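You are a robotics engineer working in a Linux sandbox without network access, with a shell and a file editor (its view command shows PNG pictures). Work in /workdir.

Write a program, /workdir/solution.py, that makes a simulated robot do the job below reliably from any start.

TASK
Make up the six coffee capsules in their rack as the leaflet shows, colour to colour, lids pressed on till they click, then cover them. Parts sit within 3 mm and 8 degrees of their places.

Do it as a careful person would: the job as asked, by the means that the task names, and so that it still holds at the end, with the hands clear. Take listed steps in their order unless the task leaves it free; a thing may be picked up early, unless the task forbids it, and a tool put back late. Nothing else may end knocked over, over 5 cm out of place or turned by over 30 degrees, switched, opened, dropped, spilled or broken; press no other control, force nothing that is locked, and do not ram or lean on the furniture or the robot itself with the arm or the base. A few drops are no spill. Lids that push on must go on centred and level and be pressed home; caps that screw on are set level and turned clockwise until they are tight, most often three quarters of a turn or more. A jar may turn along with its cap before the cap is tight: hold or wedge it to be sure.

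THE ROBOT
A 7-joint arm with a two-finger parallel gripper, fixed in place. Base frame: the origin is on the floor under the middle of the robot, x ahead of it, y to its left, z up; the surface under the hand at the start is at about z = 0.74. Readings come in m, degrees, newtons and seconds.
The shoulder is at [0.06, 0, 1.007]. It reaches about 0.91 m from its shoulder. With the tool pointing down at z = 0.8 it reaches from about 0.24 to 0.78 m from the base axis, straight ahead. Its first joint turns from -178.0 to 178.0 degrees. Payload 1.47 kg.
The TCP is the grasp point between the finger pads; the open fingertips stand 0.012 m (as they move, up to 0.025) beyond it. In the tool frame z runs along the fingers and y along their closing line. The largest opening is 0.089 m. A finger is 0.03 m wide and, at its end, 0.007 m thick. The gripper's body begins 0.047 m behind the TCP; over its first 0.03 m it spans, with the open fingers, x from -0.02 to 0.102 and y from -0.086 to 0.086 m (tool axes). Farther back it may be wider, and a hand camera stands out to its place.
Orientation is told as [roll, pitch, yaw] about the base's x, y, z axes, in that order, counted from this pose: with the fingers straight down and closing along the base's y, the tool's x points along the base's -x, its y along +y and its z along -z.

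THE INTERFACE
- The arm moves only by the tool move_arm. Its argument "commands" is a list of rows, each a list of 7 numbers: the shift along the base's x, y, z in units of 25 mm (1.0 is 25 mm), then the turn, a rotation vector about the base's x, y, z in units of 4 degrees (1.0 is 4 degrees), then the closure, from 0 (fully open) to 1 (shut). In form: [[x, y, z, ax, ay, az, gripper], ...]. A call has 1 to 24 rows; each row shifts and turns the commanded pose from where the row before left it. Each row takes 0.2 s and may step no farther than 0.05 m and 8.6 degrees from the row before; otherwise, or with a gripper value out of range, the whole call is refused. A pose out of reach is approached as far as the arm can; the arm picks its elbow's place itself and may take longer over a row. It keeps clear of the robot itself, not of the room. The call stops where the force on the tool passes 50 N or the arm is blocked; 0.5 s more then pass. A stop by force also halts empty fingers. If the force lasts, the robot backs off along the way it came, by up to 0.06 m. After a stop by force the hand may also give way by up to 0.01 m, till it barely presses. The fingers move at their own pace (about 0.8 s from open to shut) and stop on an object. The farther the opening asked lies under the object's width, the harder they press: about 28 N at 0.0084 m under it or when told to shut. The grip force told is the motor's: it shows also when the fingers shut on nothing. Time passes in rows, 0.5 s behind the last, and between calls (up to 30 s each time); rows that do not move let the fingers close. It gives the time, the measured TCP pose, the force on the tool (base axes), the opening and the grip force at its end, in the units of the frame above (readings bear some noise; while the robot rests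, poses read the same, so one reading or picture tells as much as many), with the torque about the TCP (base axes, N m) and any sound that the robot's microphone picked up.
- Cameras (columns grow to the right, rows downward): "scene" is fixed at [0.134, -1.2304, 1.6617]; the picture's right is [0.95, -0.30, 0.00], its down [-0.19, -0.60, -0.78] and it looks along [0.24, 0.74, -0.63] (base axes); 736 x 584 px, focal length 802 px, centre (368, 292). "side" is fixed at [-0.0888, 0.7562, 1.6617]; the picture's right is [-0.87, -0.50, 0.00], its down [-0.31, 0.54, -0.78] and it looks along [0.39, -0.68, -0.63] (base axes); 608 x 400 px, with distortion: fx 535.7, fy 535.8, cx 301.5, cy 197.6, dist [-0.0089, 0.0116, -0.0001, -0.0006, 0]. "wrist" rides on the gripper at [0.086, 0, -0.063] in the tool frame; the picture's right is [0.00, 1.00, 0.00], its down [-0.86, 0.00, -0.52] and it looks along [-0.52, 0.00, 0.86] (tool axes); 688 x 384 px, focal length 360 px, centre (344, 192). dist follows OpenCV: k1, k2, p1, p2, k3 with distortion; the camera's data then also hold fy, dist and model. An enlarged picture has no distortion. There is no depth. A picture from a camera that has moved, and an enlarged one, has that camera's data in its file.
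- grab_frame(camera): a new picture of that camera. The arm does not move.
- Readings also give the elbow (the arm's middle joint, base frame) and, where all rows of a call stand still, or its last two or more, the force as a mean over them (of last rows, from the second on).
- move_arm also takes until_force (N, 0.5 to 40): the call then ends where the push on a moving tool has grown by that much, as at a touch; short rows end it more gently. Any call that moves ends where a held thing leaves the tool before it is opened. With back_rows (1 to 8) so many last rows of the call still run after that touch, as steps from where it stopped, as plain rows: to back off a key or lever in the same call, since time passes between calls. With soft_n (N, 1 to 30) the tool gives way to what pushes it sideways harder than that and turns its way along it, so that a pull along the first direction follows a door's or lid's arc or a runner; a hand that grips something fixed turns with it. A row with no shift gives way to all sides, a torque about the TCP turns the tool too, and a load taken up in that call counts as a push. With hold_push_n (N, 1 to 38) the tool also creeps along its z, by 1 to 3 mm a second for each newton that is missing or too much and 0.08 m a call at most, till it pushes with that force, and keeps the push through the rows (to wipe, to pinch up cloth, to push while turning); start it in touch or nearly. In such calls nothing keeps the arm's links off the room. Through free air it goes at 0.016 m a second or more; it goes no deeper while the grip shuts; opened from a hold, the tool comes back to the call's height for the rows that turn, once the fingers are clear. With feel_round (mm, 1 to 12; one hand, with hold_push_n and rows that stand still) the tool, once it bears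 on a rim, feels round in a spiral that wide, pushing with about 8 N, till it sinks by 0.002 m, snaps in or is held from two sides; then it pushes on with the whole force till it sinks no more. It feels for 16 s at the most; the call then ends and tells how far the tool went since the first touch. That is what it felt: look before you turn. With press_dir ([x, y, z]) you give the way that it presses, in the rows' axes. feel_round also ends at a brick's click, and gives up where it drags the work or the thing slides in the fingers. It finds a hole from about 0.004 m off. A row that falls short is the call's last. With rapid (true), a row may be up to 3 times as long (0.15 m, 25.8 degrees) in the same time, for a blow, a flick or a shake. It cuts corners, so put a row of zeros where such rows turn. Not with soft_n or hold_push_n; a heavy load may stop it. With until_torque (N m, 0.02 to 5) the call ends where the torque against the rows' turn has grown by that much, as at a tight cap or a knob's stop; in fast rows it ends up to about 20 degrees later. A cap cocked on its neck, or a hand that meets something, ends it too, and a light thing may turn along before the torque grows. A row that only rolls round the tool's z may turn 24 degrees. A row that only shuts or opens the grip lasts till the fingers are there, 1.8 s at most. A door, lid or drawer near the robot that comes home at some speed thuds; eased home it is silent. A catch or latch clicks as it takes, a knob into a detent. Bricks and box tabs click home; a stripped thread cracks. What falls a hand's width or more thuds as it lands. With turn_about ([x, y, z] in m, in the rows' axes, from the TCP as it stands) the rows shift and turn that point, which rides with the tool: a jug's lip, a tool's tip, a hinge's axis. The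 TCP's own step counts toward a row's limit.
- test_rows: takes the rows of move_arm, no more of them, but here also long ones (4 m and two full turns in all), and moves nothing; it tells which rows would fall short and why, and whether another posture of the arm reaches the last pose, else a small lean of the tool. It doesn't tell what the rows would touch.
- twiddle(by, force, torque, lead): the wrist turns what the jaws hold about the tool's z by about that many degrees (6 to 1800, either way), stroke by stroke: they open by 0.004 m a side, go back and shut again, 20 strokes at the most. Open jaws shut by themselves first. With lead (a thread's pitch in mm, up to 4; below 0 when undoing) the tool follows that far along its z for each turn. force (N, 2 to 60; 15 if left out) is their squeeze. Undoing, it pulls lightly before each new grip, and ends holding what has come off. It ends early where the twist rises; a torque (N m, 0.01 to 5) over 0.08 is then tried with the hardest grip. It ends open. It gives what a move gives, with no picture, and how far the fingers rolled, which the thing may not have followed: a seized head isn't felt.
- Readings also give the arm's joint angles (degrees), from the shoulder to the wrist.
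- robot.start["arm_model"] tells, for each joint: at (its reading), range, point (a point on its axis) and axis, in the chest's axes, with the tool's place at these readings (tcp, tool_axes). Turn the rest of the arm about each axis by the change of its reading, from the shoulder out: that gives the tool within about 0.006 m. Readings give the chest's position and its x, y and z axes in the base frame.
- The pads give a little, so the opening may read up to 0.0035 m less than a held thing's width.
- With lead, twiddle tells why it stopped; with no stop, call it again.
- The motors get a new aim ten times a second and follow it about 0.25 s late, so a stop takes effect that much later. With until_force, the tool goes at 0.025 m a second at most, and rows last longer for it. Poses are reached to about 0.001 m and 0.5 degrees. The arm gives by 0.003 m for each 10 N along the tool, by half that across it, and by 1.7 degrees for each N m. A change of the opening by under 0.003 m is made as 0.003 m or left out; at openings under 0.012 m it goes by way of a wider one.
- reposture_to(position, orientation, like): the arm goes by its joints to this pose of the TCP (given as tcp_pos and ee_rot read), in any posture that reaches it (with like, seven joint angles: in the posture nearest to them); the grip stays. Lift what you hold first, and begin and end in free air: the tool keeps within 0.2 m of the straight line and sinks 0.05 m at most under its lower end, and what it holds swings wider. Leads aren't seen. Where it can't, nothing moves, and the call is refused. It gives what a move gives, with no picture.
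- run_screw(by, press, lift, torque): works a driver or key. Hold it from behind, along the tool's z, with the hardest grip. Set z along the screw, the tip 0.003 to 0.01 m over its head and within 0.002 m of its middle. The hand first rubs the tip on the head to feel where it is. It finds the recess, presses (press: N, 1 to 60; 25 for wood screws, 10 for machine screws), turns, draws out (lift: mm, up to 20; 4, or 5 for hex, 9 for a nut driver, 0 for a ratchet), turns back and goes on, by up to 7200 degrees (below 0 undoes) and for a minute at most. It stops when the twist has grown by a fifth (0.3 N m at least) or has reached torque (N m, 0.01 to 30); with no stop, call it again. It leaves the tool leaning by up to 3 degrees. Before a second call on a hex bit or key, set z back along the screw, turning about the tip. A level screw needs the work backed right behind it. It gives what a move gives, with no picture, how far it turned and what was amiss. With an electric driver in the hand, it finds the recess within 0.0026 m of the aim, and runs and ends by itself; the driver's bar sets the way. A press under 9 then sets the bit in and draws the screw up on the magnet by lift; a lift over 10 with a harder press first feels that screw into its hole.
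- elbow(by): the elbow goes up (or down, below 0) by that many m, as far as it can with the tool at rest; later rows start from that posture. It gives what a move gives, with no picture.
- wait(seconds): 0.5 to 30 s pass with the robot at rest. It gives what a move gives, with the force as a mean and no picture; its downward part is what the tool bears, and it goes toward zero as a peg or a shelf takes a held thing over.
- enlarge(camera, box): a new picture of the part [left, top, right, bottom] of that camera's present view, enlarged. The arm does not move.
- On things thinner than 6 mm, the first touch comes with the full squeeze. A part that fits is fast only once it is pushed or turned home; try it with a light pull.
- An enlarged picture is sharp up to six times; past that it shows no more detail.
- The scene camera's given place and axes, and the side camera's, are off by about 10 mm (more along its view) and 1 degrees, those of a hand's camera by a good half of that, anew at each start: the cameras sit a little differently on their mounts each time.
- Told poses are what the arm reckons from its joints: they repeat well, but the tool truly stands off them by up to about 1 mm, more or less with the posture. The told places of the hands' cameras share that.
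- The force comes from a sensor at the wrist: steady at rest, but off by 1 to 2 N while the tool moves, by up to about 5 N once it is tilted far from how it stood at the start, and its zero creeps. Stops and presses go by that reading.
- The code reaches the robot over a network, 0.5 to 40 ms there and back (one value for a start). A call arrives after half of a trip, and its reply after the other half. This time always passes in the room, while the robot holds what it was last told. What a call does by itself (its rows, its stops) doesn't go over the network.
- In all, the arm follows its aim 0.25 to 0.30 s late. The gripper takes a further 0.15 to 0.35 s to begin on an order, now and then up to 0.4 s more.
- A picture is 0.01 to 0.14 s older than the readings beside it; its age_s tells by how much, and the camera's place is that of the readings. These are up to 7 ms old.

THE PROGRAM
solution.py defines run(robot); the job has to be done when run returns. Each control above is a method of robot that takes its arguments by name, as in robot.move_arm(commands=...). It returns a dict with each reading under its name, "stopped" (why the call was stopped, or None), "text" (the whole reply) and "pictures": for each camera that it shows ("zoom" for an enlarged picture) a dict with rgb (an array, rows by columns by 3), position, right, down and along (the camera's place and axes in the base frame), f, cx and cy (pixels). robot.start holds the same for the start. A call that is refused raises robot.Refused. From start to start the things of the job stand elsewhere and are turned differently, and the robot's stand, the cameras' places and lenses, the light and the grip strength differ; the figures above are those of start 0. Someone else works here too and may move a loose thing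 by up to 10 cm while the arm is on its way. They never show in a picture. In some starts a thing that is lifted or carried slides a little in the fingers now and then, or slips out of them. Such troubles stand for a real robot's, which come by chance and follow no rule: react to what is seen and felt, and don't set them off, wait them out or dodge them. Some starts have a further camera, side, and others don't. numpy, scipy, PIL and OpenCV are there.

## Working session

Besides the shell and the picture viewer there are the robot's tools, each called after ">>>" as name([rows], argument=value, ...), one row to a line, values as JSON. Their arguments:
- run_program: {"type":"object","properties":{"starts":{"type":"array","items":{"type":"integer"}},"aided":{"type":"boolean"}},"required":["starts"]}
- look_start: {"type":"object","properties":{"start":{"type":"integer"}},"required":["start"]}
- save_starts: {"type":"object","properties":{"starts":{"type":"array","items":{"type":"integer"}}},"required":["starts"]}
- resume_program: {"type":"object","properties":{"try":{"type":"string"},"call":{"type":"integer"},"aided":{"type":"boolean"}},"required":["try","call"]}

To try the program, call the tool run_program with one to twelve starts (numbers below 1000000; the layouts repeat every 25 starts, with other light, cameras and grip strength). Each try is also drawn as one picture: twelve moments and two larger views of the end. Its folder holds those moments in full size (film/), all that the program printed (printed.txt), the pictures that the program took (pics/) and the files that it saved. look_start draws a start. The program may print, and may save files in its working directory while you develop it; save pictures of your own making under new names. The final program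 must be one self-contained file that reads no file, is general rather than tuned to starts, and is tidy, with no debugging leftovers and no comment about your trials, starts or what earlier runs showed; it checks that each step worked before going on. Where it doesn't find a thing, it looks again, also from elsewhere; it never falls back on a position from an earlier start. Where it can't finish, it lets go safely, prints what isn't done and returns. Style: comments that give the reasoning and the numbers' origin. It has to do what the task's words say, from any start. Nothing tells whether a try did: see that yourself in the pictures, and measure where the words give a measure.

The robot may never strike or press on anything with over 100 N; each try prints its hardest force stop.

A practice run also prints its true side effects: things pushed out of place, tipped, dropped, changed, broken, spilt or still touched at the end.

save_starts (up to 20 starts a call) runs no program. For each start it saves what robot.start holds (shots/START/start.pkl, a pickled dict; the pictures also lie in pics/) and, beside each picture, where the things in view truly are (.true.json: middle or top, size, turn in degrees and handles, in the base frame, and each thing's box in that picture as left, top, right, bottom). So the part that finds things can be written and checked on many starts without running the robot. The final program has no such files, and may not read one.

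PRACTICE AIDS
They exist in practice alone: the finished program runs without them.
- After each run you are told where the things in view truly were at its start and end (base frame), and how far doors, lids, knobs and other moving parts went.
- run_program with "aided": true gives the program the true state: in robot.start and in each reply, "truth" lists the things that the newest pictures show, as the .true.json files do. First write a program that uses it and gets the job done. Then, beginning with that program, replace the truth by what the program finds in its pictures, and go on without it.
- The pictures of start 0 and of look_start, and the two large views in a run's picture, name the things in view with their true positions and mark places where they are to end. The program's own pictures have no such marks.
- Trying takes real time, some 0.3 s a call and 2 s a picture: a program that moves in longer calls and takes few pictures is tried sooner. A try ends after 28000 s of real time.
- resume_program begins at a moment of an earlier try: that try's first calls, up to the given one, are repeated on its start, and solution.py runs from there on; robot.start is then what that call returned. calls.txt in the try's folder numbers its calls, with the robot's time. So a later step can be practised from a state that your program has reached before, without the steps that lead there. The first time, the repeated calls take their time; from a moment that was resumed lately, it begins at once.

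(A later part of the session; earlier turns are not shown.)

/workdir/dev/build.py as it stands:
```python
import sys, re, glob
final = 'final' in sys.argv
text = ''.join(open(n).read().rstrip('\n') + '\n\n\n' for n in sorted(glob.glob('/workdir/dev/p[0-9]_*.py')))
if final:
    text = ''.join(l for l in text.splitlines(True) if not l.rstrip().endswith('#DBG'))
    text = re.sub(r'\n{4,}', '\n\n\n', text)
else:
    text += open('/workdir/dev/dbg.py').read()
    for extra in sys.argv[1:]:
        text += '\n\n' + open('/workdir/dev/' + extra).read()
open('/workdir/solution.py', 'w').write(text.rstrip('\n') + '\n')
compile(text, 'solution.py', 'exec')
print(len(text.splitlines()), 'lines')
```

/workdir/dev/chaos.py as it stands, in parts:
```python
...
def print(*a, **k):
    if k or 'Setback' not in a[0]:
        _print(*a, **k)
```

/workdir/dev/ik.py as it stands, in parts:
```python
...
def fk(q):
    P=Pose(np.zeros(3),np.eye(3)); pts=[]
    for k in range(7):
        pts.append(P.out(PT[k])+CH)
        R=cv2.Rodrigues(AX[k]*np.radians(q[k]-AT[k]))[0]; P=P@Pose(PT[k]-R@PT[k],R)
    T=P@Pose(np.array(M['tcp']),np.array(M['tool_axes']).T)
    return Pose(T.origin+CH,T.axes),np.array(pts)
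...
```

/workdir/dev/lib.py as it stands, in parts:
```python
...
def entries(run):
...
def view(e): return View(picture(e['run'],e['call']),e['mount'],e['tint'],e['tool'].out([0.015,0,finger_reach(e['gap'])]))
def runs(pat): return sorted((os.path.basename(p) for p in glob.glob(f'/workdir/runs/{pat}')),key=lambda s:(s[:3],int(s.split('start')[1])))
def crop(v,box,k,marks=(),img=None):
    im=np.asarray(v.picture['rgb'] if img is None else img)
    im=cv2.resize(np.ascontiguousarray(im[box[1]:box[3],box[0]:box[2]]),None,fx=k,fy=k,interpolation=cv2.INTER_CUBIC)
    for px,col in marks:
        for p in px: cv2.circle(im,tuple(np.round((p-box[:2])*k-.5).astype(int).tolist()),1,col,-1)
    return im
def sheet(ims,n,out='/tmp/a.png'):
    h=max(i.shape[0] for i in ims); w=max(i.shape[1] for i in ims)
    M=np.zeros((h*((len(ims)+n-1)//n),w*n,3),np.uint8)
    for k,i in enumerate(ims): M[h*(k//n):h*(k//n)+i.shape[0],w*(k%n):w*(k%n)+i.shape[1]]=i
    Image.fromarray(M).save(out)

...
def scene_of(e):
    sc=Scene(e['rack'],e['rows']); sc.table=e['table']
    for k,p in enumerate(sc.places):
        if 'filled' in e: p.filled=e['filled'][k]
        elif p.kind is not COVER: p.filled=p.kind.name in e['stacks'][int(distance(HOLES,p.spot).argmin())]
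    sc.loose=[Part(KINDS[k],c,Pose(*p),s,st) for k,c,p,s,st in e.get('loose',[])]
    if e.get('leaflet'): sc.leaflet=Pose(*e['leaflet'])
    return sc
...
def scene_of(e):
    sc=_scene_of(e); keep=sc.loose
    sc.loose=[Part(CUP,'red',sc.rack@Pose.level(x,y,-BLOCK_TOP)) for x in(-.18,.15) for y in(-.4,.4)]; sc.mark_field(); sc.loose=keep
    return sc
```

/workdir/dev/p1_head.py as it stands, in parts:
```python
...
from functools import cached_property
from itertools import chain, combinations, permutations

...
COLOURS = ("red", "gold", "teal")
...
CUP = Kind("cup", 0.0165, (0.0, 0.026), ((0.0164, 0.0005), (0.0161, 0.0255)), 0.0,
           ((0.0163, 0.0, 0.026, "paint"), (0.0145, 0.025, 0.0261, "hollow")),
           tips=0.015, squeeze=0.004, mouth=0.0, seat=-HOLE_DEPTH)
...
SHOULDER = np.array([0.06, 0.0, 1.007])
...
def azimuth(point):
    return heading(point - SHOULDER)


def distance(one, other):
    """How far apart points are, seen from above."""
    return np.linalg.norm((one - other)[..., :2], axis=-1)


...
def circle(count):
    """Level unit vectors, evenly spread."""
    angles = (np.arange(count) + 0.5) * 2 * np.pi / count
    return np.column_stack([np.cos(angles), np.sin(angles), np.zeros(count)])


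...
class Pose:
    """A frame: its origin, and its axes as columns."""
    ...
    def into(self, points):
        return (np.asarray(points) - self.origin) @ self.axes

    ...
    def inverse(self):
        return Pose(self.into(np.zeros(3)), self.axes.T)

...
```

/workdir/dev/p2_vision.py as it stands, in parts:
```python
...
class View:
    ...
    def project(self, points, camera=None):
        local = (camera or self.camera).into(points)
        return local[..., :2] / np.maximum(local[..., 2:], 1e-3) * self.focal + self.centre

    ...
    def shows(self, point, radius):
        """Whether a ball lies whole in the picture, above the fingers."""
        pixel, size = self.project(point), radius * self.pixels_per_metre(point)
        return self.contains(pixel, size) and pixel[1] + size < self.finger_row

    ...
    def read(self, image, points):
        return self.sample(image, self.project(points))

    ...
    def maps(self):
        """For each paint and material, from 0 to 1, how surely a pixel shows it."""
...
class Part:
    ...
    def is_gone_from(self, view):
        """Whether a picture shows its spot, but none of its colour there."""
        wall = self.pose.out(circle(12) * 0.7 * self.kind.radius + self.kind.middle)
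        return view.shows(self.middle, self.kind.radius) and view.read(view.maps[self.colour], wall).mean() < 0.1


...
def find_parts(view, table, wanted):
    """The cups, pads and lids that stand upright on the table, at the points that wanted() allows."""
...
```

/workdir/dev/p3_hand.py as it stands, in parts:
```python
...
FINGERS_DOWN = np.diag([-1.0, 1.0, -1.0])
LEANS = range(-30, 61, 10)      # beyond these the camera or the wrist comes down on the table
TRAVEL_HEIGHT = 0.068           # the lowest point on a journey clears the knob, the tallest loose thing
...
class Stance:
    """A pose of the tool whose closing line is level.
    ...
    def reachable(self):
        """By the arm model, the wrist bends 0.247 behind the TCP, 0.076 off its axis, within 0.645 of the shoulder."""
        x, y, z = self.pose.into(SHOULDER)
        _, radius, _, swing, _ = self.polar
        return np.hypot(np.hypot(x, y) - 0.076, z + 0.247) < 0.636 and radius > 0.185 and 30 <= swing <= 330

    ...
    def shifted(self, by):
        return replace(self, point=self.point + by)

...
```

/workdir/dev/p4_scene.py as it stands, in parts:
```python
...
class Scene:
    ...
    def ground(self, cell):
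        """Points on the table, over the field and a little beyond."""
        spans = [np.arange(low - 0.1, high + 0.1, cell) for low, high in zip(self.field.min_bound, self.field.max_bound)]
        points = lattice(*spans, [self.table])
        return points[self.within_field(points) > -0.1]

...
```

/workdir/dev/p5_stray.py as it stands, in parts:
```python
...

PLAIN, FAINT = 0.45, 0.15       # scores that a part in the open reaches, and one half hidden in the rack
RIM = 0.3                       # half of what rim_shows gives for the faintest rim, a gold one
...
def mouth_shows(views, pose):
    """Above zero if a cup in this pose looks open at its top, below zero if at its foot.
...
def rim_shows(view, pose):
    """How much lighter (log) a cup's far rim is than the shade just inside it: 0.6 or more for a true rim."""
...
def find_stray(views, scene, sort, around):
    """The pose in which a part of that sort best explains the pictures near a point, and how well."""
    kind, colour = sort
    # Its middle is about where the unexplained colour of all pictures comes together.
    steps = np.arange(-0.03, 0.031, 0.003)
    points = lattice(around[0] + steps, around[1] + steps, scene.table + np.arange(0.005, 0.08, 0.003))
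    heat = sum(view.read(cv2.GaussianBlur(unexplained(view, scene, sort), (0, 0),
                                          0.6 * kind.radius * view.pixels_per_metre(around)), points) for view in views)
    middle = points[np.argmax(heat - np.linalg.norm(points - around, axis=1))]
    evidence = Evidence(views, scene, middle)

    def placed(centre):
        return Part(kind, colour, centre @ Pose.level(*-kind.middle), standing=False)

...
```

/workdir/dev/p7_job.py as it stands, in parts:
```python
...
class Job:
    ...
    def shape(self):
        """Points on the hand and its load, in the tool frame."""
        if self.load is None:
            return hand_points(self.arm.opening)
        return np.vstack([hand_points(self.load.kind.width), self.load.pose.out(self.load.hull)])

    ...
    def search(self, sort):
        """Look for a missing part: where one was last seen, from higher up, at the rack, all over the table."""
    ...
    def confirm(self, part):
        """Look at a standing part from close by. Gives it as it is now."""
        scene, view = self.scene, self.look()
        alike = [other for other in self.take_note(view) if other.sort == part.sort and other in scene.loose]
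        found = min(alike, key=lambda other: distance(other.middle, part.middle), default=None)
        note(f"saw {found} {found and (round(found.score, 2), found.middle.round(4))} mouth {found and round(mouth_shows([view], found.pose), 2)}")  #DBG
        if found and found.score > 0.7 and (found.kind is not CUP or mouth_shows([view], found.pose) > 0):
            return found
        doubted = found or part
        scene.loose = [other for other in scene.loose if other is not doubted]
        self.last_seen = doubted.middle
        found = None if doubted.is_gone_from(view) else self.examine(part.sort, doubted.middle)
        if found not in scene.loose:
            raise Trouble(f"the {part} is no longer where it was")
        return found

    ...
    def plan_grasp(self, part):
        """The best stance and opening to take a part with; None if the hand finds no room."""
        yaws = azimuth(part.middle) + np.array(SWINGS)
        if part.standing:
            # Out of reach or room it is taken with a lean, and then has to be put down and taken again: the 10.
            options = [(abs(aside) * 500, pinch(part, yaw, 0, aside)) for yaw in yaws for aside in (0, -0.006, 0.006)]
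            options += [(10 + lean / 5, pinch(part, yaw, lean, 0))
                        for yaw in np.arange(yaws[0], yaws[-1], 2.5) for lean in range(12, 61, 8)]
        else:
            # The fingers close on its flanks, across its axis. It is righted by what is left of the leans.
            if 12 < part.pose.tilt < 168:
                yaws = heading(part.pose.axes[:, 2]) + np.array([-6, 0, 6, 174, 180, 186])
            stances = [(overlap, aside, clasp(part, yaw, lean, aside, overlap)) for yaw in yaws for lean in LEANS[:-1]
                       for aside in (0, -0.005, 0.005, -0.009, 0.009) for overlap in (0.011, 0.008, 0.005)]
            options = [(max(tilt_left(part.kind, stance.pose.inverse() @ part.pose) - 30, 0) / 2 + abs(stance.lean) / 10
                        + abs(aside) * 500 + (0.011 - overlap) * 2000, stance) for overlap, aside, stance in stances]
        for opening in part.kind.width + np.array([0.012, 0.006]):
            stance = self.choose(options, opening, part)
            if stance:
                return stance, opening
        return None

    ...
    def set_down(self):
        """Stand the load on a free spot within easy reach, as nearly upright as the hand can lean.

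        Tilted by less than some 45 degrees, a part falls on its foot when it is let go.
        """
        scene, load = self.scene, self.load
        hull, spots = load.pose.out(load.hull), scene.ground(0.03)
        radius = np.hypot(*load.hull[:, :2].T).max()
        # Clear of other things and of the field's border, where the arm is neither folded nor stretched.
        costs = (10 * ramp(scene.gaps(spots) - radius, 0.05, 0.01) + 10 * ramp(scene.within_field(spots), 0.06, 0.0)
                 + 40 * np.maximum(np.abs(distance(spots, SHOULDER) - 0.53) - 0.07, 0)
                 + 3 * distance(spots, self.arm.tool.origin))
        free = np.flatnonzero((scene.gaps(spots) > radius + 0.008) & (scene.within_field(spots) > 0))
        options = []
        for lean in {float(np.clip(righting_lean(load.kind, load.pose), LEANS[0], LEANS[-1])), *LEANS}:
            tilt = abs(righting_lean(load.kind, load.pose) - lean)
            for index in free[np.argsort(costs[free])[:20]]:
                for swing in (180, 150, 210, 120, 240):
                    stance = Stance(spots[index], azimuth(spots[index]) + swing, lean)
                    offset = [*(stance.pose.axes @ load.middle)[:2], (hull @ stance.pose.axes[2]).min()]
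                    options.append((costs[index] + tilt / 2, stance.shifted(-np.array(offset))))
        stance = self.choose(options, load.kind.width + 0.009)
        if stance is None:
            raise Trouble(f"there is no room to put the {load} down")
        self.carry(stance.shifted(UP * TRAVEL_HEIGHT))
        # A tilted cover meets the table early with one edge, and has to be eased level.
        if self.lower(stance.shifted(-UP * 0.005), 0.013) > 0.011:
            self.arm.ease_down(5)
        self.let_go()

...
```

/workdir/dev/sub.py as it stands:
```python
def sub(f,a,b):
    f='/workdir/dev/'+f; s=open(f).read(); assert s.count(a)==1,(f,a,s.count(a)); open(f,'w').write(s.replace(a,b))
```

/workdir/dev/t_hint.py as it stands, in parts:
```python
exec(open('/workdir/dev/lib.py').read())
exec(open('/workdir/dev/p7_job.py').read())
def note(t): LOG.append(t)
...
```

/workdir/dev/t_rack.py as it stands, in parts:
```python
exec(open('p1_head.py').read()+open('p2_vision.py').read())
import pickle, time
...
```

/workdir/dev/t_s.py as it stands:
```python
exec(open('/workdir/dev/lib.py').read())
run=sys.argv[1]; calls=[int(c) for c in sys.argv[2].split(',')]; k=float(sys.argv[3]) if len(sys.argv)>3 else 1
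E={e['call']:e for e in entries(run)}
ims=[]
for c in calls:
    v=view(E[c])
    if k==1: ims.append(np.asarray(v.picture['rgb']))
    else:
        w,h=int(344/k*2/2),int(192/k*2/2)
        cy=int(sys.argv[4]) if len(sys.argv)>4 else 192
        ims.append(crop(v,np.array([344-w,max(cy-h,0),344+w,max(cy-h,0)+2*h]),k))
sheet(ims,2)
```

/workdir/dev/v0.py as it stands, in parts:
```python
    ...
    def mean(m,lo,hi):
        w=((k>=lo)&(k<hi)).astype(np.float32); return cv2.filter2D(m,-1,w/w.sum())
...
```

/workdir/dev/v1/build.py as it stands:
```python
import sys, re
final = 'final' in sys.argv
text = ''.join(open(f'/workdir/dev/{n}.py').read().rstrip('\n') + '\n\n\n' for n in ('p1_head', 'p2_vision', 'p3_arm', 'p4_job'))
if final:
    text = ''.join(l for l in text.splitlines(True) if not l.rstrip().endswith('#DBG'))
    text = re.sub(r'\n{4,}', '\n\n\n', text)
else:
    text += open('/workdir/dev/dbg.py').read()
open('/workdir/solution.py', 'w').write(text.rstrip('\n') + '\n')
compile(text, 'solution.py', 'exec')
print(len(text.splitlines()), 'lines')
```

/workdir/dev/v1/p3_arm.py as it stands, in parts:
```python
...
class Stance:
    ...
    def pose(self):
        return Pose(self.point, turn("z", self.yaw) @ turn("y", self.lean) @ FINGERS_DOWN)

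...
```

```bash
cd /workdir/dev && cat > t_ik2.py <<'E'
exec(open('ik.py').read().split("if __name__")[0])
for q4 in (181,175,170,160,150,140):
    T,p=fk([0,0,0,q4,0,50,0]); x,y,z=T.into(SHOULDER); print(q4,np.linalg.norm(p[5]-SHOULDER).round(3),np.hypot(np.hypot(x,y)-0.076,z+0.247).round(3))
import re
for r in runs('01[5-8]*'):
    out=[]
    for l in open(f'/workdir/runs/{r}/calls_dev.txt'):
        m=re.search(r' p (\[.*?\]) rot (\[.*?\]).* q (\[.*?\])',l); p,rot,q=map(eval,m.groups())
        T=Pose(np.array(p),Rotation.from_euler('xyz',rot,degrees=True).as_matrix()@FINGERS_DOWN); x,y,z=T.into(SHOULDER)
        out.append((round(np.hypot(np.hypot(x,y)-0.076,z+0.247),3),round(distance(T.origin,SHOULDER),3),p[2],q[3]))
    print(r,min(out))
rr=[]
for f in glob.glob('/workdir/shots/*/pics/*scene*.true.json'):
    j=json.load(open(f)); j=j if isinstance(j,list) else j.get('things',j)
    rr+=[round(float(distance(np.array(t['centre']),SHOULDER)),3) for t in j if 'centre' in t]
print(sorted(set(rr))[:10],sorted(set(rr))[-10:])
E
python3 t_ik2.py
```

```text
181 0.134 0.134
175 0.165 0.165
170 0.191 0.191
160 0.242 0.243
150 0.293 0.293
140 0.342 0.342
015_start0 (np.float64(0.171), np.float64(0.246), 0.7797, 173.8)
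016_start1 (np.float64(0.141), np.float64(0.215), 0.7764, 179.6)
016_start2 (np.float64(0.193), np.float64(0.268), 0.7808, 169.6)
016_start3 (np.float64(0.224), np.float64(0.299), 0.7797, 163.6)
016_start4 (np.float64(0.169), np.float64(0.406), 0.93, 171.8)
016_start5 (np.float64(0.27), np.float64(0.347), 0.7662, 154.5)
016_start6 (np.float64(0.286), np.float64(0.361), 0.7798, 151.5)
017_start6 (np.float64(0.279), np.float64(0.52), 0.9215, 152.3)
017_start7 (np.float64(0.177), np.float64(0.428), 0.9288, 172.5)
017_start8 (np.float64(0.299), np.float64(0.375), 0.7793, 148.8)
017_start9 (np.float64(0.198), np.float64(0.272), 0.7758, 168.6)
017_start10 (np.float64(0.267), np.float64(0.341), 0.7663, 155.3)
017_start11 (np.float64(0.223), np.float64(0.298), 0.7789, 163.8)
018_start1 (np.float64(0.296), np.float64(0.335), 0.9016, 149.4)
[0.216, 0.244, 0.246, 0.267, 0.268, 0.27, 0.272, 0.29, 0.297, 0.298] [0.751, 0.761, 0.763, 0.769, 0.784, 0.786, 0.798, 0.8, 0.805, 0.851]
```

```bash
cd /workdir/dev && awk -F'[][]' '$2>=186 && $2<=262' /workdir/runs/021_start25/dev.txt | grep -v "track\|stance" | cut -c1-170; echo; awk -F'[][]' '$2>=228 && $2<=292' /workdir/runs/021_start33/dev.txt | grep -v "track\|stance" | cut -c1-170
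```

```text
[186] stray gold cup 0.90 at [ 67. 183. -10.] tilt 180 mouth 0.76 truth (array([ 0.2, -0.4,  1.4]), 180)
[201] == search gold cup
[204] == take gold cup True
[207] saw gold cup (0.76, array([ 0.5337, -0.0237,  0.7521])) mouth 0.23
[211]    truth pick: off [-2.3  0.   3.9] tilt 90
[211] load 0.19 shift [ 0.3 -0.   0. ] yaw 0.0
[214]    truth insert: off [-2.4  0.3  3.8] tilt 90
[214] load 0.17 shift [0.  0.  1.2] yaw 0.0
[214] rack 0.96 [-0.1  0.6  0. ] 0.11
[216] touch gold cup short 9.1 of 12.0
[217] eased gold cup short 5.3 force [-0.9 -0.4  3.8] torque [ 0.07 -0.03  0.03]
[221] again gold cup short 6.3
[222] eased gold cup short 5.2 force [-0.4  2.1  6.1] torque [ 0.07 -0.09  0.02]
[226] again gold cup short 6.9
[227] eased gold cup short 5.3 force [ 1.2 -0.1  4.3] torque [ 0.02 -0.06  0.01]
[231] again gold cup short 5.5
[232] eased gold cup short 5.1 force [-0.5  0.4  7.2] torque [ 0.   -0.06  0.03]
[236] again gold cup short 6.7
[236] TROUBLE the gold cup does not go into its place (tool in rack [-33.   1.  35.])
[246] rack 1.00 [-0.2 -0.3  0. ] -0.07
[246] == search gold cup
[249] == take gold cup True
[252] saw gold cup (0.6, array([0.5371, 0.0083, 0.7521])) mouth 0.31
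[259] stray gold cup 0.84 at [ 94. 208.  -6.] tilt 90 mouth 0.15 truth (array([-0.9, -0.3,  2.1]), 90)

[228] CHAOS late dropped gold pad at [-29.  -0.  82.]
[228] TROUBLE chaos (tool in rack [-29.  -0.  82.])
[228] == search gold pad
[231] == take gold pad True
[234] saw None None mouth None
[241] stray gold pad 0.20 at [-134.  -10.   58.] tilt 45 mouth 0.51 truth (array([ 31. ,  46. , -59.8]), 0)
[241] TROUBLE the gold pad is no longer where it was (tool in rack [-86.  18.  97.])
[244] rack 1.00 [ 1.1 -0.9  0. ] -0.09
[244] == search gold pad
[247] hints 0.76 [-121.   20.   49.], 0.43 [-149.   26.   -3.], -1.00 [-30.   0.   1.]
[253] stray gold pad 0.15 at [-162.   29.  -24.] tilt 65 mouth -0.06 truth (array([78.2, 39.1, 21.7]), 0)
[260] stray gold pad 0.16 at [-162.   27.  -23.] tilt 73 mouth -0.08 truth (array([76.3, 40.7, 21.4]), 0)
[264] hints -1.00 [-30.   0.   1.]
[267] hints -1.00 [-30.   0.   1.]
[270] == take gold pad True
[273] saw None None mouth None
[280] stray gold pad 0.41 at [-80.   2.  -3.] tilt 1 mouth 0.49 truth (array([0.6, 0.4, 1.5]), 0)
[280] TROUBLE the gold pad is no longer where it was (tool in rack [-88.  19.  97.])
[280] == search gold pad
[283] hints 0.64 [-85.   3.  -8.], -1.01 [-30.   0.   1.]
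[290] stray gold pad 0.46 at [-80.   2.  -3.] tilt 5 mouth 0.27 truth (array([1. , 0.2, 1.4]), 0)
[290] == take gold pad False
```

```bash
cd /workdir/dev && python3 t_s.py 021_start33 237,239,241,247
```

```text
(no output)
```

View /tmp/a.png

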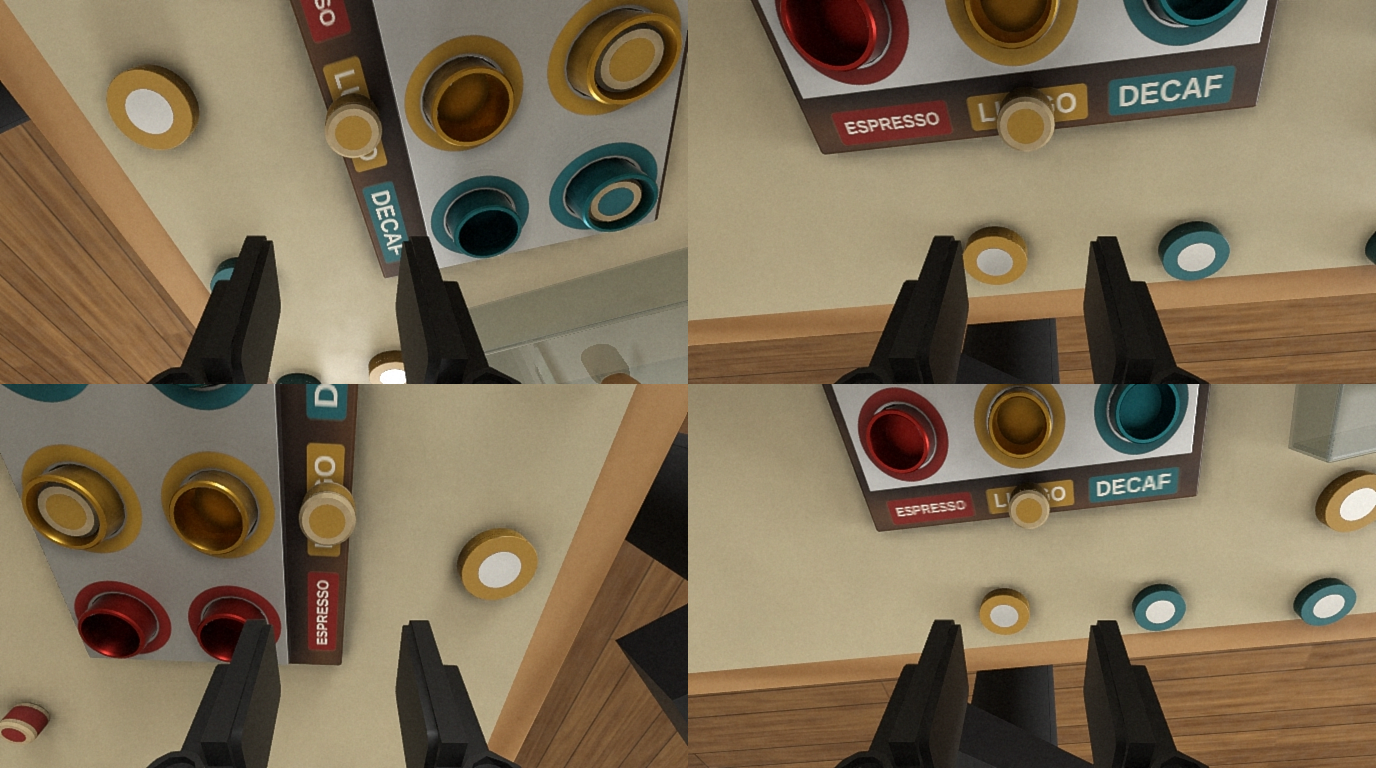

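```bash
cd /workdir/dev && cat > t_x.py <<'E'
exec(open('/workdir/dev/lib.py').read())
E=entries('021_start33')
prev=None
for e in E:
    if e['call']>300: break
    cur=[(k,(e['rack'].into(p[0])[:2]*1e3).round().tolist(),round(s,2)) for k,c,p,s,st in e['loose'] if c=='gold' and k!='cup']
    if cur!=prev: print(e['call'],e['tag'],cur)
    prev=cur
E
python3 t_x.py; grep survey /workdir/runs/021_start33/dev.txt
cat > t_rim.py <<'E'
exec(open('/workdir/dev/lib.py').read())
rows=[]
for run in runs('01[5-9]*')+runs('02*'):
    for e in entries(run):
        if e['tag']!='confirm' or not e['truth']: continue
        v=view(e); tgt=e['tool'].out([0,0,0.08+0.02])
        ts=[t for t in e['truth'] if t['name'].endswith(('cup','pad','lid')) and distance(np.array(t['centre']),tgt)<0.012]
        if not ts: continue
        t=ts[0]
        for p in find_parts(v,e['table'],lambda q: distance(q,np.array(t['centre']))<0.03):
            rows.append((run,e['call'],t['name'],t.get('tilt',0),str(p),round(p.score,2),round(rim_shows(v,p.pose),2),round(float(mouth_shows([v],p.pose)),2)))
for k in ('cup','pad','lid'):
  for c in COLOURS:
    m=np.array([r[5:] for r in rows if r[2].endswith(k) and r[4]==c+' '+k and (r[3] or 0)<5]); print(c,k,len(m),np.percentile(m,(0,3,50),axis=0).T.round(2).tolist()[:3 if k=='cup' else 1])
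for r in rows:
    if (r[3] or 0)>=5: print(r)
E
time python3 t_rim.py
```

```text
31 sweep []
46 confirm [('lid', [-110.0, -214.0], np.float64(0.84)), ('lid', [-171.0, 29.0], np.float64(0.8)), ('pad', [-114.0, 141.0], np.float64(0.71)), ('pad', [-124.0, 287.0], np.float64(0.76))]
50 pick [('lid', [-110.0, -214.0], np.float64(0.84)), ('pad', [-114.0, 141.0], np.float64(0.71)), ('pad', [-124.0, 287.0], np.float64(0.76))]
60 check_place [('lid', [-110.0, -215.0], np.float64(0.84)), ('pad', [-114.0, 141.0], np.float64(0.71)), ('pad', [-125.0, 287.0], np.float64(0.76))]
67 pick [('pad', [-126.0, 289.0], np.float64(0.91)), ('lid', [-110.0, -215.0], np.float64(0.84)), ('pad', [-114.0, 141.0], np.float64(0.71))]
90 looks_at [('pad', [-114.0, 144.0], np.float64(0.87)), ('pad', [-126.0, 289.0], np.float64(0.89)), ('lid', [-110.0, -215.0], np.float64(0.84))]
110 check_place [('pad', [-114.0, 145.0], np.float64(0.87)), ('pad', [-126.0, 289.0], np.float64(0.89)), ('lid', [-110.0, -214.0], np.float64(0.84))]
126 check_place [('pad', [-114.0, 145.0], np.float64(0.87)), ('pad', [-126.0, 289.0], np.float64(0.89)), ('lid', [-110.0, -215.0], np.float64(0.84))]
144 looks_at [('pad', [-114.0, 144.0], np.float64(0.87)), ('pad', [-126.0, 289.0], np.float64(0.89)), ('lid', [-110.0, -215.0], np.float64(0.84))]
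147 looks_at [('lid', [-108.0, -213.0], np.float64(0.59)), ('pad', [-114.0, 144.0], np.float64(0.87)), ('pad', [-126.0, 289.0], np.float64(0.89))]
184 check_place [('lid', [-108.0, -213.0], np.float64(0.59)), ('pad', [-115.0, 145.0], np.float64(0.87)), ('pad', [-126.0, 289.0], np.float64(0.89))]
191 pick [('pad', [-115.0, 145.0], 0.91), ('pad', [-126.0, 289.0], 0.92), ('lid', [-108.0, -213.0], np.float64(0.59))]
200 check_place [('pad', [-115.0, 145.0], 0.91), ('pad', [-127.0, 289.0], 0.92), ('lid', [-108.0, -213.0], np.float64(0.59))]
207 pick [('pad', [-126.0, 289.0], np.float64(0.91)), ('lid', [-108.0, -213.0], np.float64(0.59))]
223 pick [('lid', [-108.0, -213.0], np.float64(0.59))]
234 confirm [('pad', [-86.0, 1.0], np.float64(0.82)), ('lid', [-108.0, -213.0], np.float64(0.59))]
237 looks_at [('lid', [-108.0, -213.0], np.float64(0.59))]
247 looks_at [('lid', [-108.0, -212.0], np.float64(0.59))]
267 looks_at [('lid', [-171.0, 32.0], np.float64(0.82)), ('lid', [-108.0, -212.0], np.float64(0.59))]
273 confirm [('pad', [-87.0, 2.0], np.float64(0.8)), ('lid', [-171.0, 32.0], np.float64(0.82)), ('lid', [-108.0, -212.0], np.float64(0.59))]
276 looks_at [('lid', [-171.0, 32.0], np.float64(0.82)), ('lid', [-108.0, -212.0], np.float64(0.59))]
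[43] survey leaflet 0.74 19 gold lid 0.84, red lid 0.88, teal lid 0.87, teal lid 0.82, cover 0.88, gold lid 0.80, teal cup 0.65, gold pad 0.71, red lid 0.84, teal pad 0.69, red cup 0.72, red cup 0.70, red pad 0.72, gold cup 0.83, teal pad 0.73, red pad 0.72, gold pad 0.76, gold cup 0.79, teal cup 0.81
red cup 66 [[0.78, 0.8, 0.84], [1.45, 1.63, 1.83], [0.35, 0.35, 0.36]]
gold cup 77 [[0.73, 0.78, 0.93], [0.6, 0.69, 1.27], [0.1, 0.15, 0.35]]
teal cup 70 [[0.62, 0.76, 0.83], [1.73, 1.79, 2.24], [0.29, 0.33, 0.36]]
red pad 58 [[0.71, 0.87, 0.9]]
gold pad 60 [[0.8, 0.87, 0.9]]
teal pad 53 [[0.8, 0.89, 0.9]]
red lid 45 [[0.87, 0.92, 0.97]]
gold lid 25 [[0.86, 0.87, 0.98]]Traceback (most recent call last):
  File "/workdir/dev/t_rim.py", line 14, in <module>
    m=np.array([r[5:] for r in rows if r[2].endswith(k) and r[4]==c+' '+k and (r[3] or 0)<5]); print(c,k,len(m),np.percentile(m,(0,3,50),axis=0).T.round(2).tolist()[:3 if k=='cup' else 1])
                                                                                                                ~~~~~~~~~~~~~^^^^^^^^^^^^^^^^^^^
    return _quantile_unchecked(
        a, q, axis, out, overwrite_input, method, keepdims, weights)
    return _ureduce(a,
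                    func=_quantile_ureduce_func,
    ...<5 lines>...
                    overwrite_input=overwrite_input,
                    method=method)
    r = func(a, **kwargs)
    result = _quantile(arr,
                       quantiles=q,
    ...<2 lines>...
                       out=out,
                       weights=wgt)
    slices_having_nans = np.isnan(arr[-1, ...])
                                  ~~~^^^^^^^^^
IndexError: index -1 is out of bounds for axis 0 with size 0

real	0m36.046s
user	0m34.151s
sys	0m2.010s
```

```bash
cd /workdir/dev && cat > t_x.py <<'E'
exec(open('/workdir/dev/lib.py').read())
E={e['call']:e for e in entries('021_start33')}
ims=[]
for c,xy in ((46,(-171,29)),(144,(-110,-215))):
    e=E[c]; v=view(e); sc=scene_of(e)
    p=min(sc.loose,key=lambda p:distance(p.middle,sc.rack.out([xy[0]/1e3,xy[1]/1e3,0])))
    wall=p.pose.out(circle(12)*0.7*p.kind.radius+p.kind.middle)
    print(p,p.is_gone_from(v),v.read(v.maps[p.colour],wall).round(2))
    ims.append(crop(v,np.array([0,0,688,384]),1,[(v.project(wall),(255,0,255))]))
sheet(ims,2)
E
python3 t_x.py
```

```text
gold lid True [0.   0.12 0.14 0.18 0.14 0.13 0.23 0.   0.   0.   0.   0.  ]
gold lid False [0.85 0.76 0.81 0.86 0.9  0.83 0.79 0.09 0.12 0.22 0.73 0.83]
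```

View /tmp/a.png

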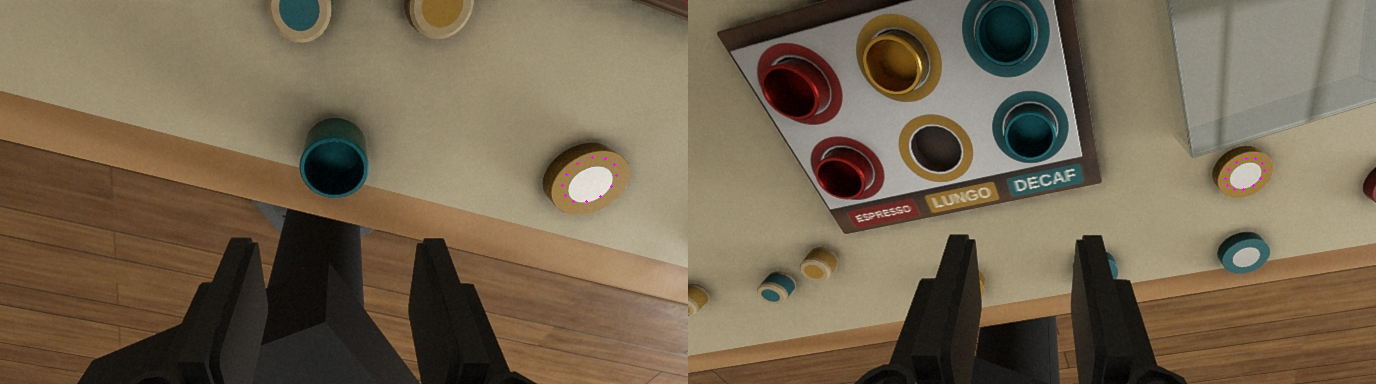

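```bash
cd /workdir/dev && sed -i "s/\]); print(c,k,len(m)/])\n    if len(m): print(c,k,len(m)/" t_rim.py && python3 t_rim.py | tail -8
```

```text
('020_start33', 307, 'red coffee pad', 180, 'red pad', 0.91, 0.07, -0.03)
('021_start25', 179, 'gold capsule cup', 180, 'gold cup', 0.92, -0.05, -0.29)
('021_start25', 207, 'gold capsule cup', 90, 'gold cup', 0.76, -0.07, 0.23)
('021_start25', 252, 'gold capsule cup', 90, 'gold cup', 0.6, -0.13, 0.31)
('021_start25', 381, 'red coffee pad', 180, 'red pad', 0.9, 0.11, -0.07)
('021_start31', 327, 'gold capsule cup', 180, 'gold cup', 0.93, -0.02, -0.21)
('021_start31', 354, 'gold capsule cup', 90, 'gold cup', 0.82, -0.09, 0.13)
('021_start35', 579, 'red capsule lid', 16, 'red lid', 0.65, -0.25, 0.34)
```

```bash
cd /workdir/dev && python3 - <<'E'
from sub import sub
sub('p7_job.py','''        if found and found.score > 0.7 and (found.kind is not CUP or mouth_shows([view], found.pose) > 0):''',
'''        # A cup that lies, or stands on its head, has much the same outline but no rim.
        if found and found.score > 0.7 and (found.kind is not CUP or rim_shows(view, found.pose) > RIM):''')
sub('p2_vision.py','''        """Whether a picture shows its spot, but none of its colour there."""
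        wall = self.pose.out(circle(12) * 0.7 * self.kind.radius + self.kind.middle)
        return view.shows(self.middle, self.kind.radius) and view.read(view.maps[self.colour], wall).mean() < 0.1''',
'''        """Whether a picture shows bare table at its spot. That its colour is missing may be mere gloss."""
        wall = self.pose.out(circle(12) * 0.7 * self.kind.radius + self.kind.middle)
        colour, table = (view.read(view.maps[name], wall).mean() for name in (self.colour, "table"))
        return view.shows(self.middle, self.kind.radius) and colour < 0.1 and table > 0.4''')
sub('p5_stray.py','np.arange(0.005, 0.08, 0.003))','np.arange(0.005, 0.065, 0.003))')
sub('p5_stray.py','''PLAIN, FAINT = 0.45, 0.15       # scores that a part in the open reaches, and one half hidden in the rack''',
'''PLAIN, FAINT = 0.35, 0.15       # scores that a part reaches even on its own colour, and one deep in its place''')
sub('p3_hand.py','LEANS = range(-30, 61, 10) ','LEANS = range(-30, 71, 10) ')
sub('p3_hand.py','''        """By the arm model, the wrist bends 0.247 behind the TCP, 0.076 off its axis, within 0.645 of the shoulder."""
        x, y, z = self.pose.into(SHOULDER)
        _, radius, _, swing, _ = self.polar
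        return np.hypot(np.hypot(x, y) - 0.076, z + 0.247) < 0.636 and radius > 0.185 and 30 <= swing <= 330''',
'''        """By the arm model, the wrist bends 0.247 behind the TCP and 0.076 off its axis.

        That point can be from 0.134 to 0.645 away from the shoulder. A leaning hand
        turns the elbow aside, and the arm must not be folded so tightly then.
        """
        x, y, z = self.pose.into(SHOULDER)
        _, radius, _, swing, lean = self.polar
        span = np.hypot(np.hypot(x, y) - 0.076, z + 0.247)
        return 0.134 + 0.0015 * abs(lean) < span < 0.636 and radius > 0.185 and 30 <= swing <= 330''')
sub('p7_job.py','for yaw in yaws for lean in LEANS[:-1]','for yaw in yaws for lean in LEANS[:-2]')
sub('p7_job.py','stance.pose.inverse() @ part.pose) - 30, 0) / 2 + abs(stance.lean) / 10','stance.pose.inverse() @ part.pose) - 30, 0) + abs(stance.lean) / 10')
sub('p7_job.py','''            for index in free[np.argsort(costs[free])[:20]]:
                for swing in (180, 150, 210, 120, 240):
                    stance = Stance(spots[index], azimuth(spots[index]) + swing, lean)
                    offset = [*(stance.pose.axes @ load.middle)[:2], (hull @ stance.pose.axes[2]).min()]
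                    options.append((costs[index] + tilt / 2, stance.shifted(-np.array(offset))))
''','''            # A steep lean outward would fold the arm and turn the wrist over; to the side it does neither.
            for index, swing in product(best, (180, 150, 210, 120, 240) if lean < 25 else (110, 250, 90, 270)):
                stance = Stance(spots[index], azimuth(spots[index]) + swing, lean)
                # Where a finger's corner meets the table first, the part has a little way to fall.
                lowest, foot = ((points @ stance.pose.axes[2]).min() for points in (shape, hull))
                offset = np.append((stance.pose.axes @ load.middle)[:2], lowest - 0.0001)
                options.append((costs[index] + tilt + 1000 * (foot - lowest), stance.shifted(-offset)))
''')
sub('p7_job.py','''        options = []
        for lean in {float''','''        best, options = free[np.argsort(costs[free])[:20]], []
        for lean in {float''')
sub('p7_job.py','''        hull, spots = load.pose.out(load.hull), scene.ground(0.03)''','''        shape, hull, spots = self.shape(), load.pose.out(load.hull), scene.ground(0.03)''')
sub('p1_head.py','combinations, permutations','combinations, permutations, product')
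E
python3 t_rim.py | grep "^(" | grep -v ", 180, '[a-z]* pad"
```

```text
('016_start4', 180, 'red capsule cup', 90, 'red cup', 0.69, 0.01, 0.27)
('017_start7', 252, 'gold capsule cup', 90, 'gold cup', 0.77, -0.09, 0.17)
('019_start9', 199, 'teal capsule cup', 20, 'teal cup', 0.62, 1.13, 0.35)
('020_start33', 116, 'red capsule cup', 90, 'red cup', 0.73, 0.06, 0.36)
('021_start25', 179, 'gold capsule cup', 180, 'gold cup', 0.92, -0.05, -0.29)
('021_start25', 207, 'gold capsule cup', 90, 'gold cup', 0.76, -0.07, 0.23)
('021_start25', 252, 'gold capsule cup', 90, 'gold cup', 0.6, -0.13, 0.31)
('021_start31', 327, 'gold capsule cup', 180, 'gold cup', 0.93, -0.02, -0.21)
('021_start31', 354, 'gold capsule cup', 90, 'gold cup', 0.82, -0.09, 0.13)
('021_start35', 579, 'red capsule lid', 16, 'red lid', 0.65, -0.25, 0.34)
```

```bash
cd /workdir/dev && python3 build.py chaos.py
```

```text
1982 lines
```

>>> run_program(starts=[25,33,35,26,29], aided=true)

```text
start 25: the program ran to its end; ended at 1227 s after 903 calls; force stops 0; side effects: none; picture: runs/022_start25/film.png
truly, at the start (base frame, m): red capsule cup middle [0.425, 0.173, 0.753], turned 86.0 degrees; red coffee pad middle [0.322, 0.054, 0.749], turned 12.0 degrees; red capsule cup middle [0.569, -0.007, 0.753], turned 32.0 degrees; red coffee pad middle [0.628, 0.064, 0.749], turned -147.0 degrees; gold capsule cup middle [0.438, 0.031, 0.753], turned -86.0 degrees; gold coffee pad middle [0.227, -0.245, 0.749], turned 164.0 degrees; gold capsule cup middle [0.287, -0.09, 0.753], turned -67.0 degrees; gold coffee pad middle [0.356, 0.109, 0.749], turned -95.0 degrees; teal capsule cup middle [0.503, 0.159, 0.753], turned -46.0 degrees; teal coffee pad middle [0.397, 0.275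, 0.749], turned -163.0 degrees; teal capsule cup middle [0.593, -0.192, 0.753], turned 50.0 degrees; teal coffee pad middle [0.377, -0.012, 0.749], turned -59.0 degrees; clear cover middle [0.536, -0.569, 0.769], turned 87.0 degrees; red capsule lid middle [0.431, -0.394, 0.745], turned 23.0 degrees; red capsule lid middle [0.306, -0.398, 0.745], turned 90.0 degrees; gold capsule lid middle [0.308, -0.487, 0.745], turned -178.0 degrees
truly, at the end (base frame, m): red capsule cup middle [0.476, -0.134, 0.763], turned -6.0 degrees; red coffee pad middle [0.476, -0.134, 0.763], turned 48.0 degrees; red capsule cup middle [0.416, -0.134, 0.763], turned 102.0 degrees; red coffee pad middle [0.416, -0.135, 0.763], turned -172.0 degrees; gold capsule cup middle [0.475, -0.2, 0.763], turned -161.0 degrees; gold coffee pad middle [0.474, -0.199, 0.763], turned -168.0 degrees; gold capsule cup middle [0.415, -0.199, 0.763], turned -72.0 degrees; gold coffee pad middle [0.415, -0.2, 0.763], turned -135.0 degrees; teal capsule cup middle [0.476, -0.266, 0.763], turned -99.0 degrees; teal coffee pad middle [0.415, -0.266, 0.763], turned 124.0 degrees; teal capsule cup middle [0.415, -0.265, 0.763], turned 34.0 degrees; teal coffee pad middle [0.476, -0.267, 0.763], turned -89.0 degrees; clear cover middle [0.445, -0.2, 0.779], turned 90.0 degrees; red capsule lid middle [0.416, -0.134, 0.775], turned 53.0 degrees; red capsule lid middle [0.476, -0.134, 0.775], turned 156.0 degrees; gold capsule lid middle [0.475, -0.2, 0.775], turned -141.0 degrees
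Done: six cups, pads and clicked lids are in the rack, under the cover.

start 33: the program ran to its end; ended at 1212 s after 890 calls; force stops 0; side effects: none; picture: runs/022_start33/film.png
truly, at the start (base frame, m): red capsule cup middle [0.392, 0.51, 0.753], turned 54.0 degrees; red coffee pad middle [0.464, 0.573, 0.749], turned -30.0 degrees; red capsule cup middle [0.29, 0.472, 0.753], turned -126.0 degrees; red coffee pad middle [0.302, 0.66, 0.749], turned -57.0 degrees; gold capsule cup middle [0.338, 0.415, 0.753], turned -135.0 degrees; gold coffee pad middle [0.308, 0.372, 0.749], turned -40.0 degrees; gold capsule cup middle [0.31, 0.745, 0.753], turned 110.0 degrees; gold coffee pad middle [0.198, 0.465, 0.749], turned 96.0 degrees; teal capsule cup middle [0.209, 0.687, 0.753], turned 38.0 degrees; teal coffee pad middle [0.258, 0.397, 0.749], turned -51.0 degrees; teal capsule cup middle [0.237, 0.332, 0.753], turned 96.0 degrees; teal coffee pad middle [0.358, 0.614, 0.749], turned -2.0 degrees; clear cover middle [0.67, 0.226, 0.769], turned 52.0 degrees; red capsule lid middle [0.622, 0.017, 0.745], turned -123.0 degrees; red capsule lid middle [0.623, 0.409, 0.745], turned 123.0 degrees; gold capsule lid middle [0.566, 0.124, 0.745], turned 142.0 degrees
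truly, at the end (base frame, m): red capsule cup middle [0.424, 0.375, 0.763], turned 35.0 degrees; red coffee pad middle [0.465, 0.418, 0.763], turned -38.0 degrees; red capsule cup middle [0.466, 0.417, 0.763], turned -146.0 degrees; red coffee pad middle [0.423, 0.374, 0.763], turned -85.0 degrees; gold capsule cup middle [0.512, 0.372, 0.763], turned -150.0 degrees; gold coffee pad middle [0.512, 0.372, 0.763], turned -60.0 degrees; gold capsule cup middle [0.471, 0.329, 0.763], turned 84.0 degrees; gold coffee pad middle [0.47, 0.329, 0.763], turned -174.0 degrees; teal capsule cup middle [0.517, 0.282, 0.763], turned -14.0 degrees; teal coffee pad middle [0.56, 0.325, 0.763], turned -84.0 degrees; teal capsule cup middle [0.56, 0.324, 0.763], turned 66.0 degrees; teal coffee pad middle [0.517, 0.281, 0.763], turned -36.0 degrees; clear cover middle [0.492, 0.352, 0.779], turned -45.0 degrees; red capsule lid middle [0.466, 0.417, 0.775], turned -80.0 degrees; red capsule lid middle [0.424, 0.375, 0.775], turned 132.0 degrees; gold capsule lid middle [0.512, 0.372, 0.775], turned -178.0 degrees
Done: six cups, pads and clicked lids are in the rack, under the cover.

start 35: the program ran to its end; ended at 1051 s after 812 calls; force stops 0; side effects: none; picture: runs/022_start35/film.png
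truly, at the start (base frame, m): red capsule cup middle [0.571, 0.373, 0.753], turned 31.0 degrees; red coffee pad middle [0.298, 0.279, 0.749], turned -64.0 degrees; red capsule cup middle [0.241, 0.418, 0.753], turned 151.0 degrees; red coffee pad middle [0.062, 0.449, 0.749], turned 91.0 degrees; gold capsule cup middle [0.354, 0.353, 0.753], turned 7.0 degrees; gold coffee pad middle [0.129, 0.389, 0.749], turned -69.0 degrees; gold capsule cup middle [0.263, 0.531, 0.753], turned 102.0 degrees; gold coffee pad middle [0.514, 0.467, 0.749], turned -151.0 degrees; teal capsule cup middle [0.376, 0.521, 0.753], turned -85.0 degrees; teal coffee pad middle [0.163, 0.47, 0.749], turned 162.0 degrees; teal capsule cup middle [0.28, 0.373, 0.753], turned 151.0 degrees; teal coffee pad middle [0.403, 0.589, 0.749], turned 76.0 degrees; clear cover middle [0.81, 0.171, 0.769], turned -59.0 degrees; red capsule lid middle [0.644, 0.29, 0.745], turned -108.0 degrees; red capsule lid middle [0.634, 0.093, 0.745], turned 93.0 degrees; gold capsule lid middle [0.418, 0.082, 0.745], turned -120.0 degrees
truly, at the end (base frame, m): red capsule cup middle [0.423, 0.304, 0.763], turned 161.0 degrees; red coffee pad middle [0.467, 0.347, 0.763], turned -71.0 degrees; red capsule cup middle [0.467, 0.348, 0.763], turned 126.0 degrees; red coffee pad middle [0.423, 0.304, 0.763], turned 42.0 degrees; gold capsule cup middle [0.513, 0.3, 0.763], turned -9.0 degrees; gold coffee pad middle [0.513, 0.299, 0.763], turned -117.0 degrees; gold capsule cup middle [0.471, 0.259, 0.763], turned 66.0 degrees; gold coffee pad middle [0.471, 0.259, 0.763], turned -137.0 degrees; teal capsule cup middle [0.517, 0.211, 0.763], turned -118.0 degrees; teal coffee pad middle [0.559, 0.254, 0.763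], turned 100.0 degrees; teal capsule cup middle [0.559, 0.254, 0.763], turned 86.0 degrees; teal coffee pad middle [0.516, 0.211, 0.763], turned 32.0 degrees; clear cover middle [0.492, 0.279, 0.779], turned -45.0 degrees; red capsule lid middle [0.423, 0.304, 0.775], turned 165.0 degrees; red capsule lid middle [0.467, 0.348, 0.775], turned -47.0 degrees; gold capsule lid middle [0.471, 0.259, 0.775], turned -103.0 degrees
Done: six cups, pads and clicked lids are in the rack, under the cover.

start 26: the program ran to its end; ended at 714 s after 569 calls; force stops 0; side effects: none; picture: runs/022_start26/film.png
truly, at the start (base frame, m): red capsule cup middle [0.36, 0.279, 0.753], turned 36.0 degrees; red coffee pad middle [0.463, 0.367, 0.749], turned 4.0 degrees; red capsule cup middle [0.565, 0.23, 0.753], turned 74.0 degrees; red coffee pad middle [0.274, -0.027, 0.749], turned 11.0 degrees; gold capsule cup middle [0.423, 0.155, 0.753], turned 134.0 degrees; gold coffee pad middle [0.326, 0.425, 0.749], turned 52.0 degrees; gold capsule cup middle [0.321, 0.196, 0.753], turned 31.0 degrees; gold coffee pad middle [0.527, 0.175, 0.749], turned -168.0 degrees; teal capsule cup middle [0.514, 0.369, 0.753], turned -106.0 degrees; teal coffee pad middle [0.294, 0.077, 0.749], turned 153.0 degrees; teal capsule cup middle [0.25, 0.22, 0.753], turned 59.0 degrees; teal coffee pad middle [0.565, -0.036, 0.749], turned 67.0 degrees; clear cover middle [0.536, -0.284, 0.769], turned 179.0 degrees; red capsule lid middle [0.394, -0.451, 0.745], turned 83.0 degrees; red capsule lid middle [0.305, -0.113, 0.745], turned -89.0 degrees; gold capsule lid middle [0.375, -0.311, 0.745], turned 89.0 degrees
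truly, at the end (base frame, m): red capsule cup middle [0.476, 0.016, 0.763], turned -13.0 degrees; red coffee pad middle [0.416, 0.015, 0.763], turned -30.0 degrees; red capsule cup middle [0.416, 0.016, 0.763], turned 33.0 degrees; red coffee pad middle [0.477, 0.016, 0.763], turned -120.0 degrees; gold capsule cup middle [0.416, -0.05, 0.763], turned 102.0 degrees; gold coffee pad middle [0.416, -0.049, 0.763], turned -15.0 degrees; gold capsule cup middle [0.474, -0.05, 0.763], turned -12.0 degrees; gold coffee pad middle [0.474, -0.05, 0.763], turned 162.0 degrees; teal capsule cup middle [0.415, -0.116, 0.763], turned -153.0 degrees; teal coffee pad middle [0.476, -0.116, 0.763], turned 119.0 degrees; teal capsule cup middle [0.476, -0.117, 0.763], turned 0.0 degrees; teal coffee pad middle [0.414, -0.115, 0.763], turned 56.0 degrees; clear cover middle [0.445, -0.05, 0.779], turned -90.0 degrees; red capsule lid middle [0.416, 0.016, 0.775], turned 139.0 degrees; red capsule lid middle [0.476, 0.016, 0.775], turned -62.0 degrees; gold capsule lid middle [0.474, -0.05, 0.775], turned 117.0 degrees
Done: six cups, pads and clicked lids are in the rack, under the cover.

start 29: the program ran to its end; ended at 1467 s after 1050 calls; force stops 0; side effects: none; picture: runs/022_start29/film.png
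truly, at the start (base frame, m): red capsule cup middle [0.138, 0.628, 0.753], turned 31.0 degrees; red coffee pad middle [0.495, 0.677, 0.749], turned -121.0 degrees; red capsule cup middle [0.435, 0.545, 0.753], turned 123.0 degrees; red coffee pad middle [0.356, 0.578, 0.749], turned -137.0 degrees; gold capsule cup middle [0.281, 0.426, 0.753], turned 115.0 degrees; gold coffee pad middle [0.255, 0.372, 0.749], turned -145.0 degrees; gold capsule cup middle [0.334, 0.696, 0.753], turned -113.0 degrees; gold coffee pad middle [0.541, 0.523, 0.749], turned -154.0 degrees; teal capsule cup middle [0.316, 0.326, 0.753], turned 95.0 degrees; teal coffee pad middle [0.202, 0.426, 0.749], turned -39.0 degrees; teal capsule cup middle [0.206, 0.61, 0.753], turned -53.0 degrees; teal coffee pad middle [0.247, 0.475, 0.749], turned 76.0 degrees; clear cover middle [0.812, 0.272, 0.769], turned -52.0 degrees; red capsule lid middle [0.64, 0.074, 0.745], turned -157.0 degrees; red capsule lid middle [0.484, 0.124, 0.745], turned -23.0 degrees; gold capsule lid middle [0.709, 0.141, 0.745], turned -87.0 degrees
truly, at the end (base frame, m): red capsule cup middle [0.501, 0.452, 0.763], turned -5.0 degrees; red coffee pad middle [0.458, 0.409, 0.763], turned 81.0 degrees; red capsule cup middle [0.459, 0.41, 0.763], turned 115.0 degrees; red coffee pad middle [0.502, 0.452, 0.763], turned -148.0 degrees; gold capsule cup middle [0.548, 0.406, 0.763], turned 92.0 degrees; gold coffee pad middle [0.547, 0.406, 0.763], turned 112.0 degrees; gold capsule cup middle [0.505, 0.364, 0.763], turned -142.0 degrees; gold coffee pad middle [0.506, 0.364, 0.763], turned 122.0 degrees; teal capsule cup middle [0.595, 0.361, 0.763], turned 78.0 degrees; teal coffee pad middle [0.552, 0.318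, 0.763], turned -31.0 degrees; teal capsule cup middle [0.552, 0.318, 0.763], turned -104.0 degrees; teal coffee pad middle [0.596, 0.361, 0.763], turned 46.0 degrees; clear cover middle [0.527, 0.385, 0.779], turned -45.0 degrees; red capsule lid middle [0.459, 0.41, 0.775], turned -118.0 degrees; red capsule lid middle [0.501, 0.452, 0.775], turned 7.0 degrees; gold capsule lid middle [0.505, 0.364, 0.775], turned -62.0 degrees
Done: six cups, pads and clicked lids are in the rack, under the cover.
```

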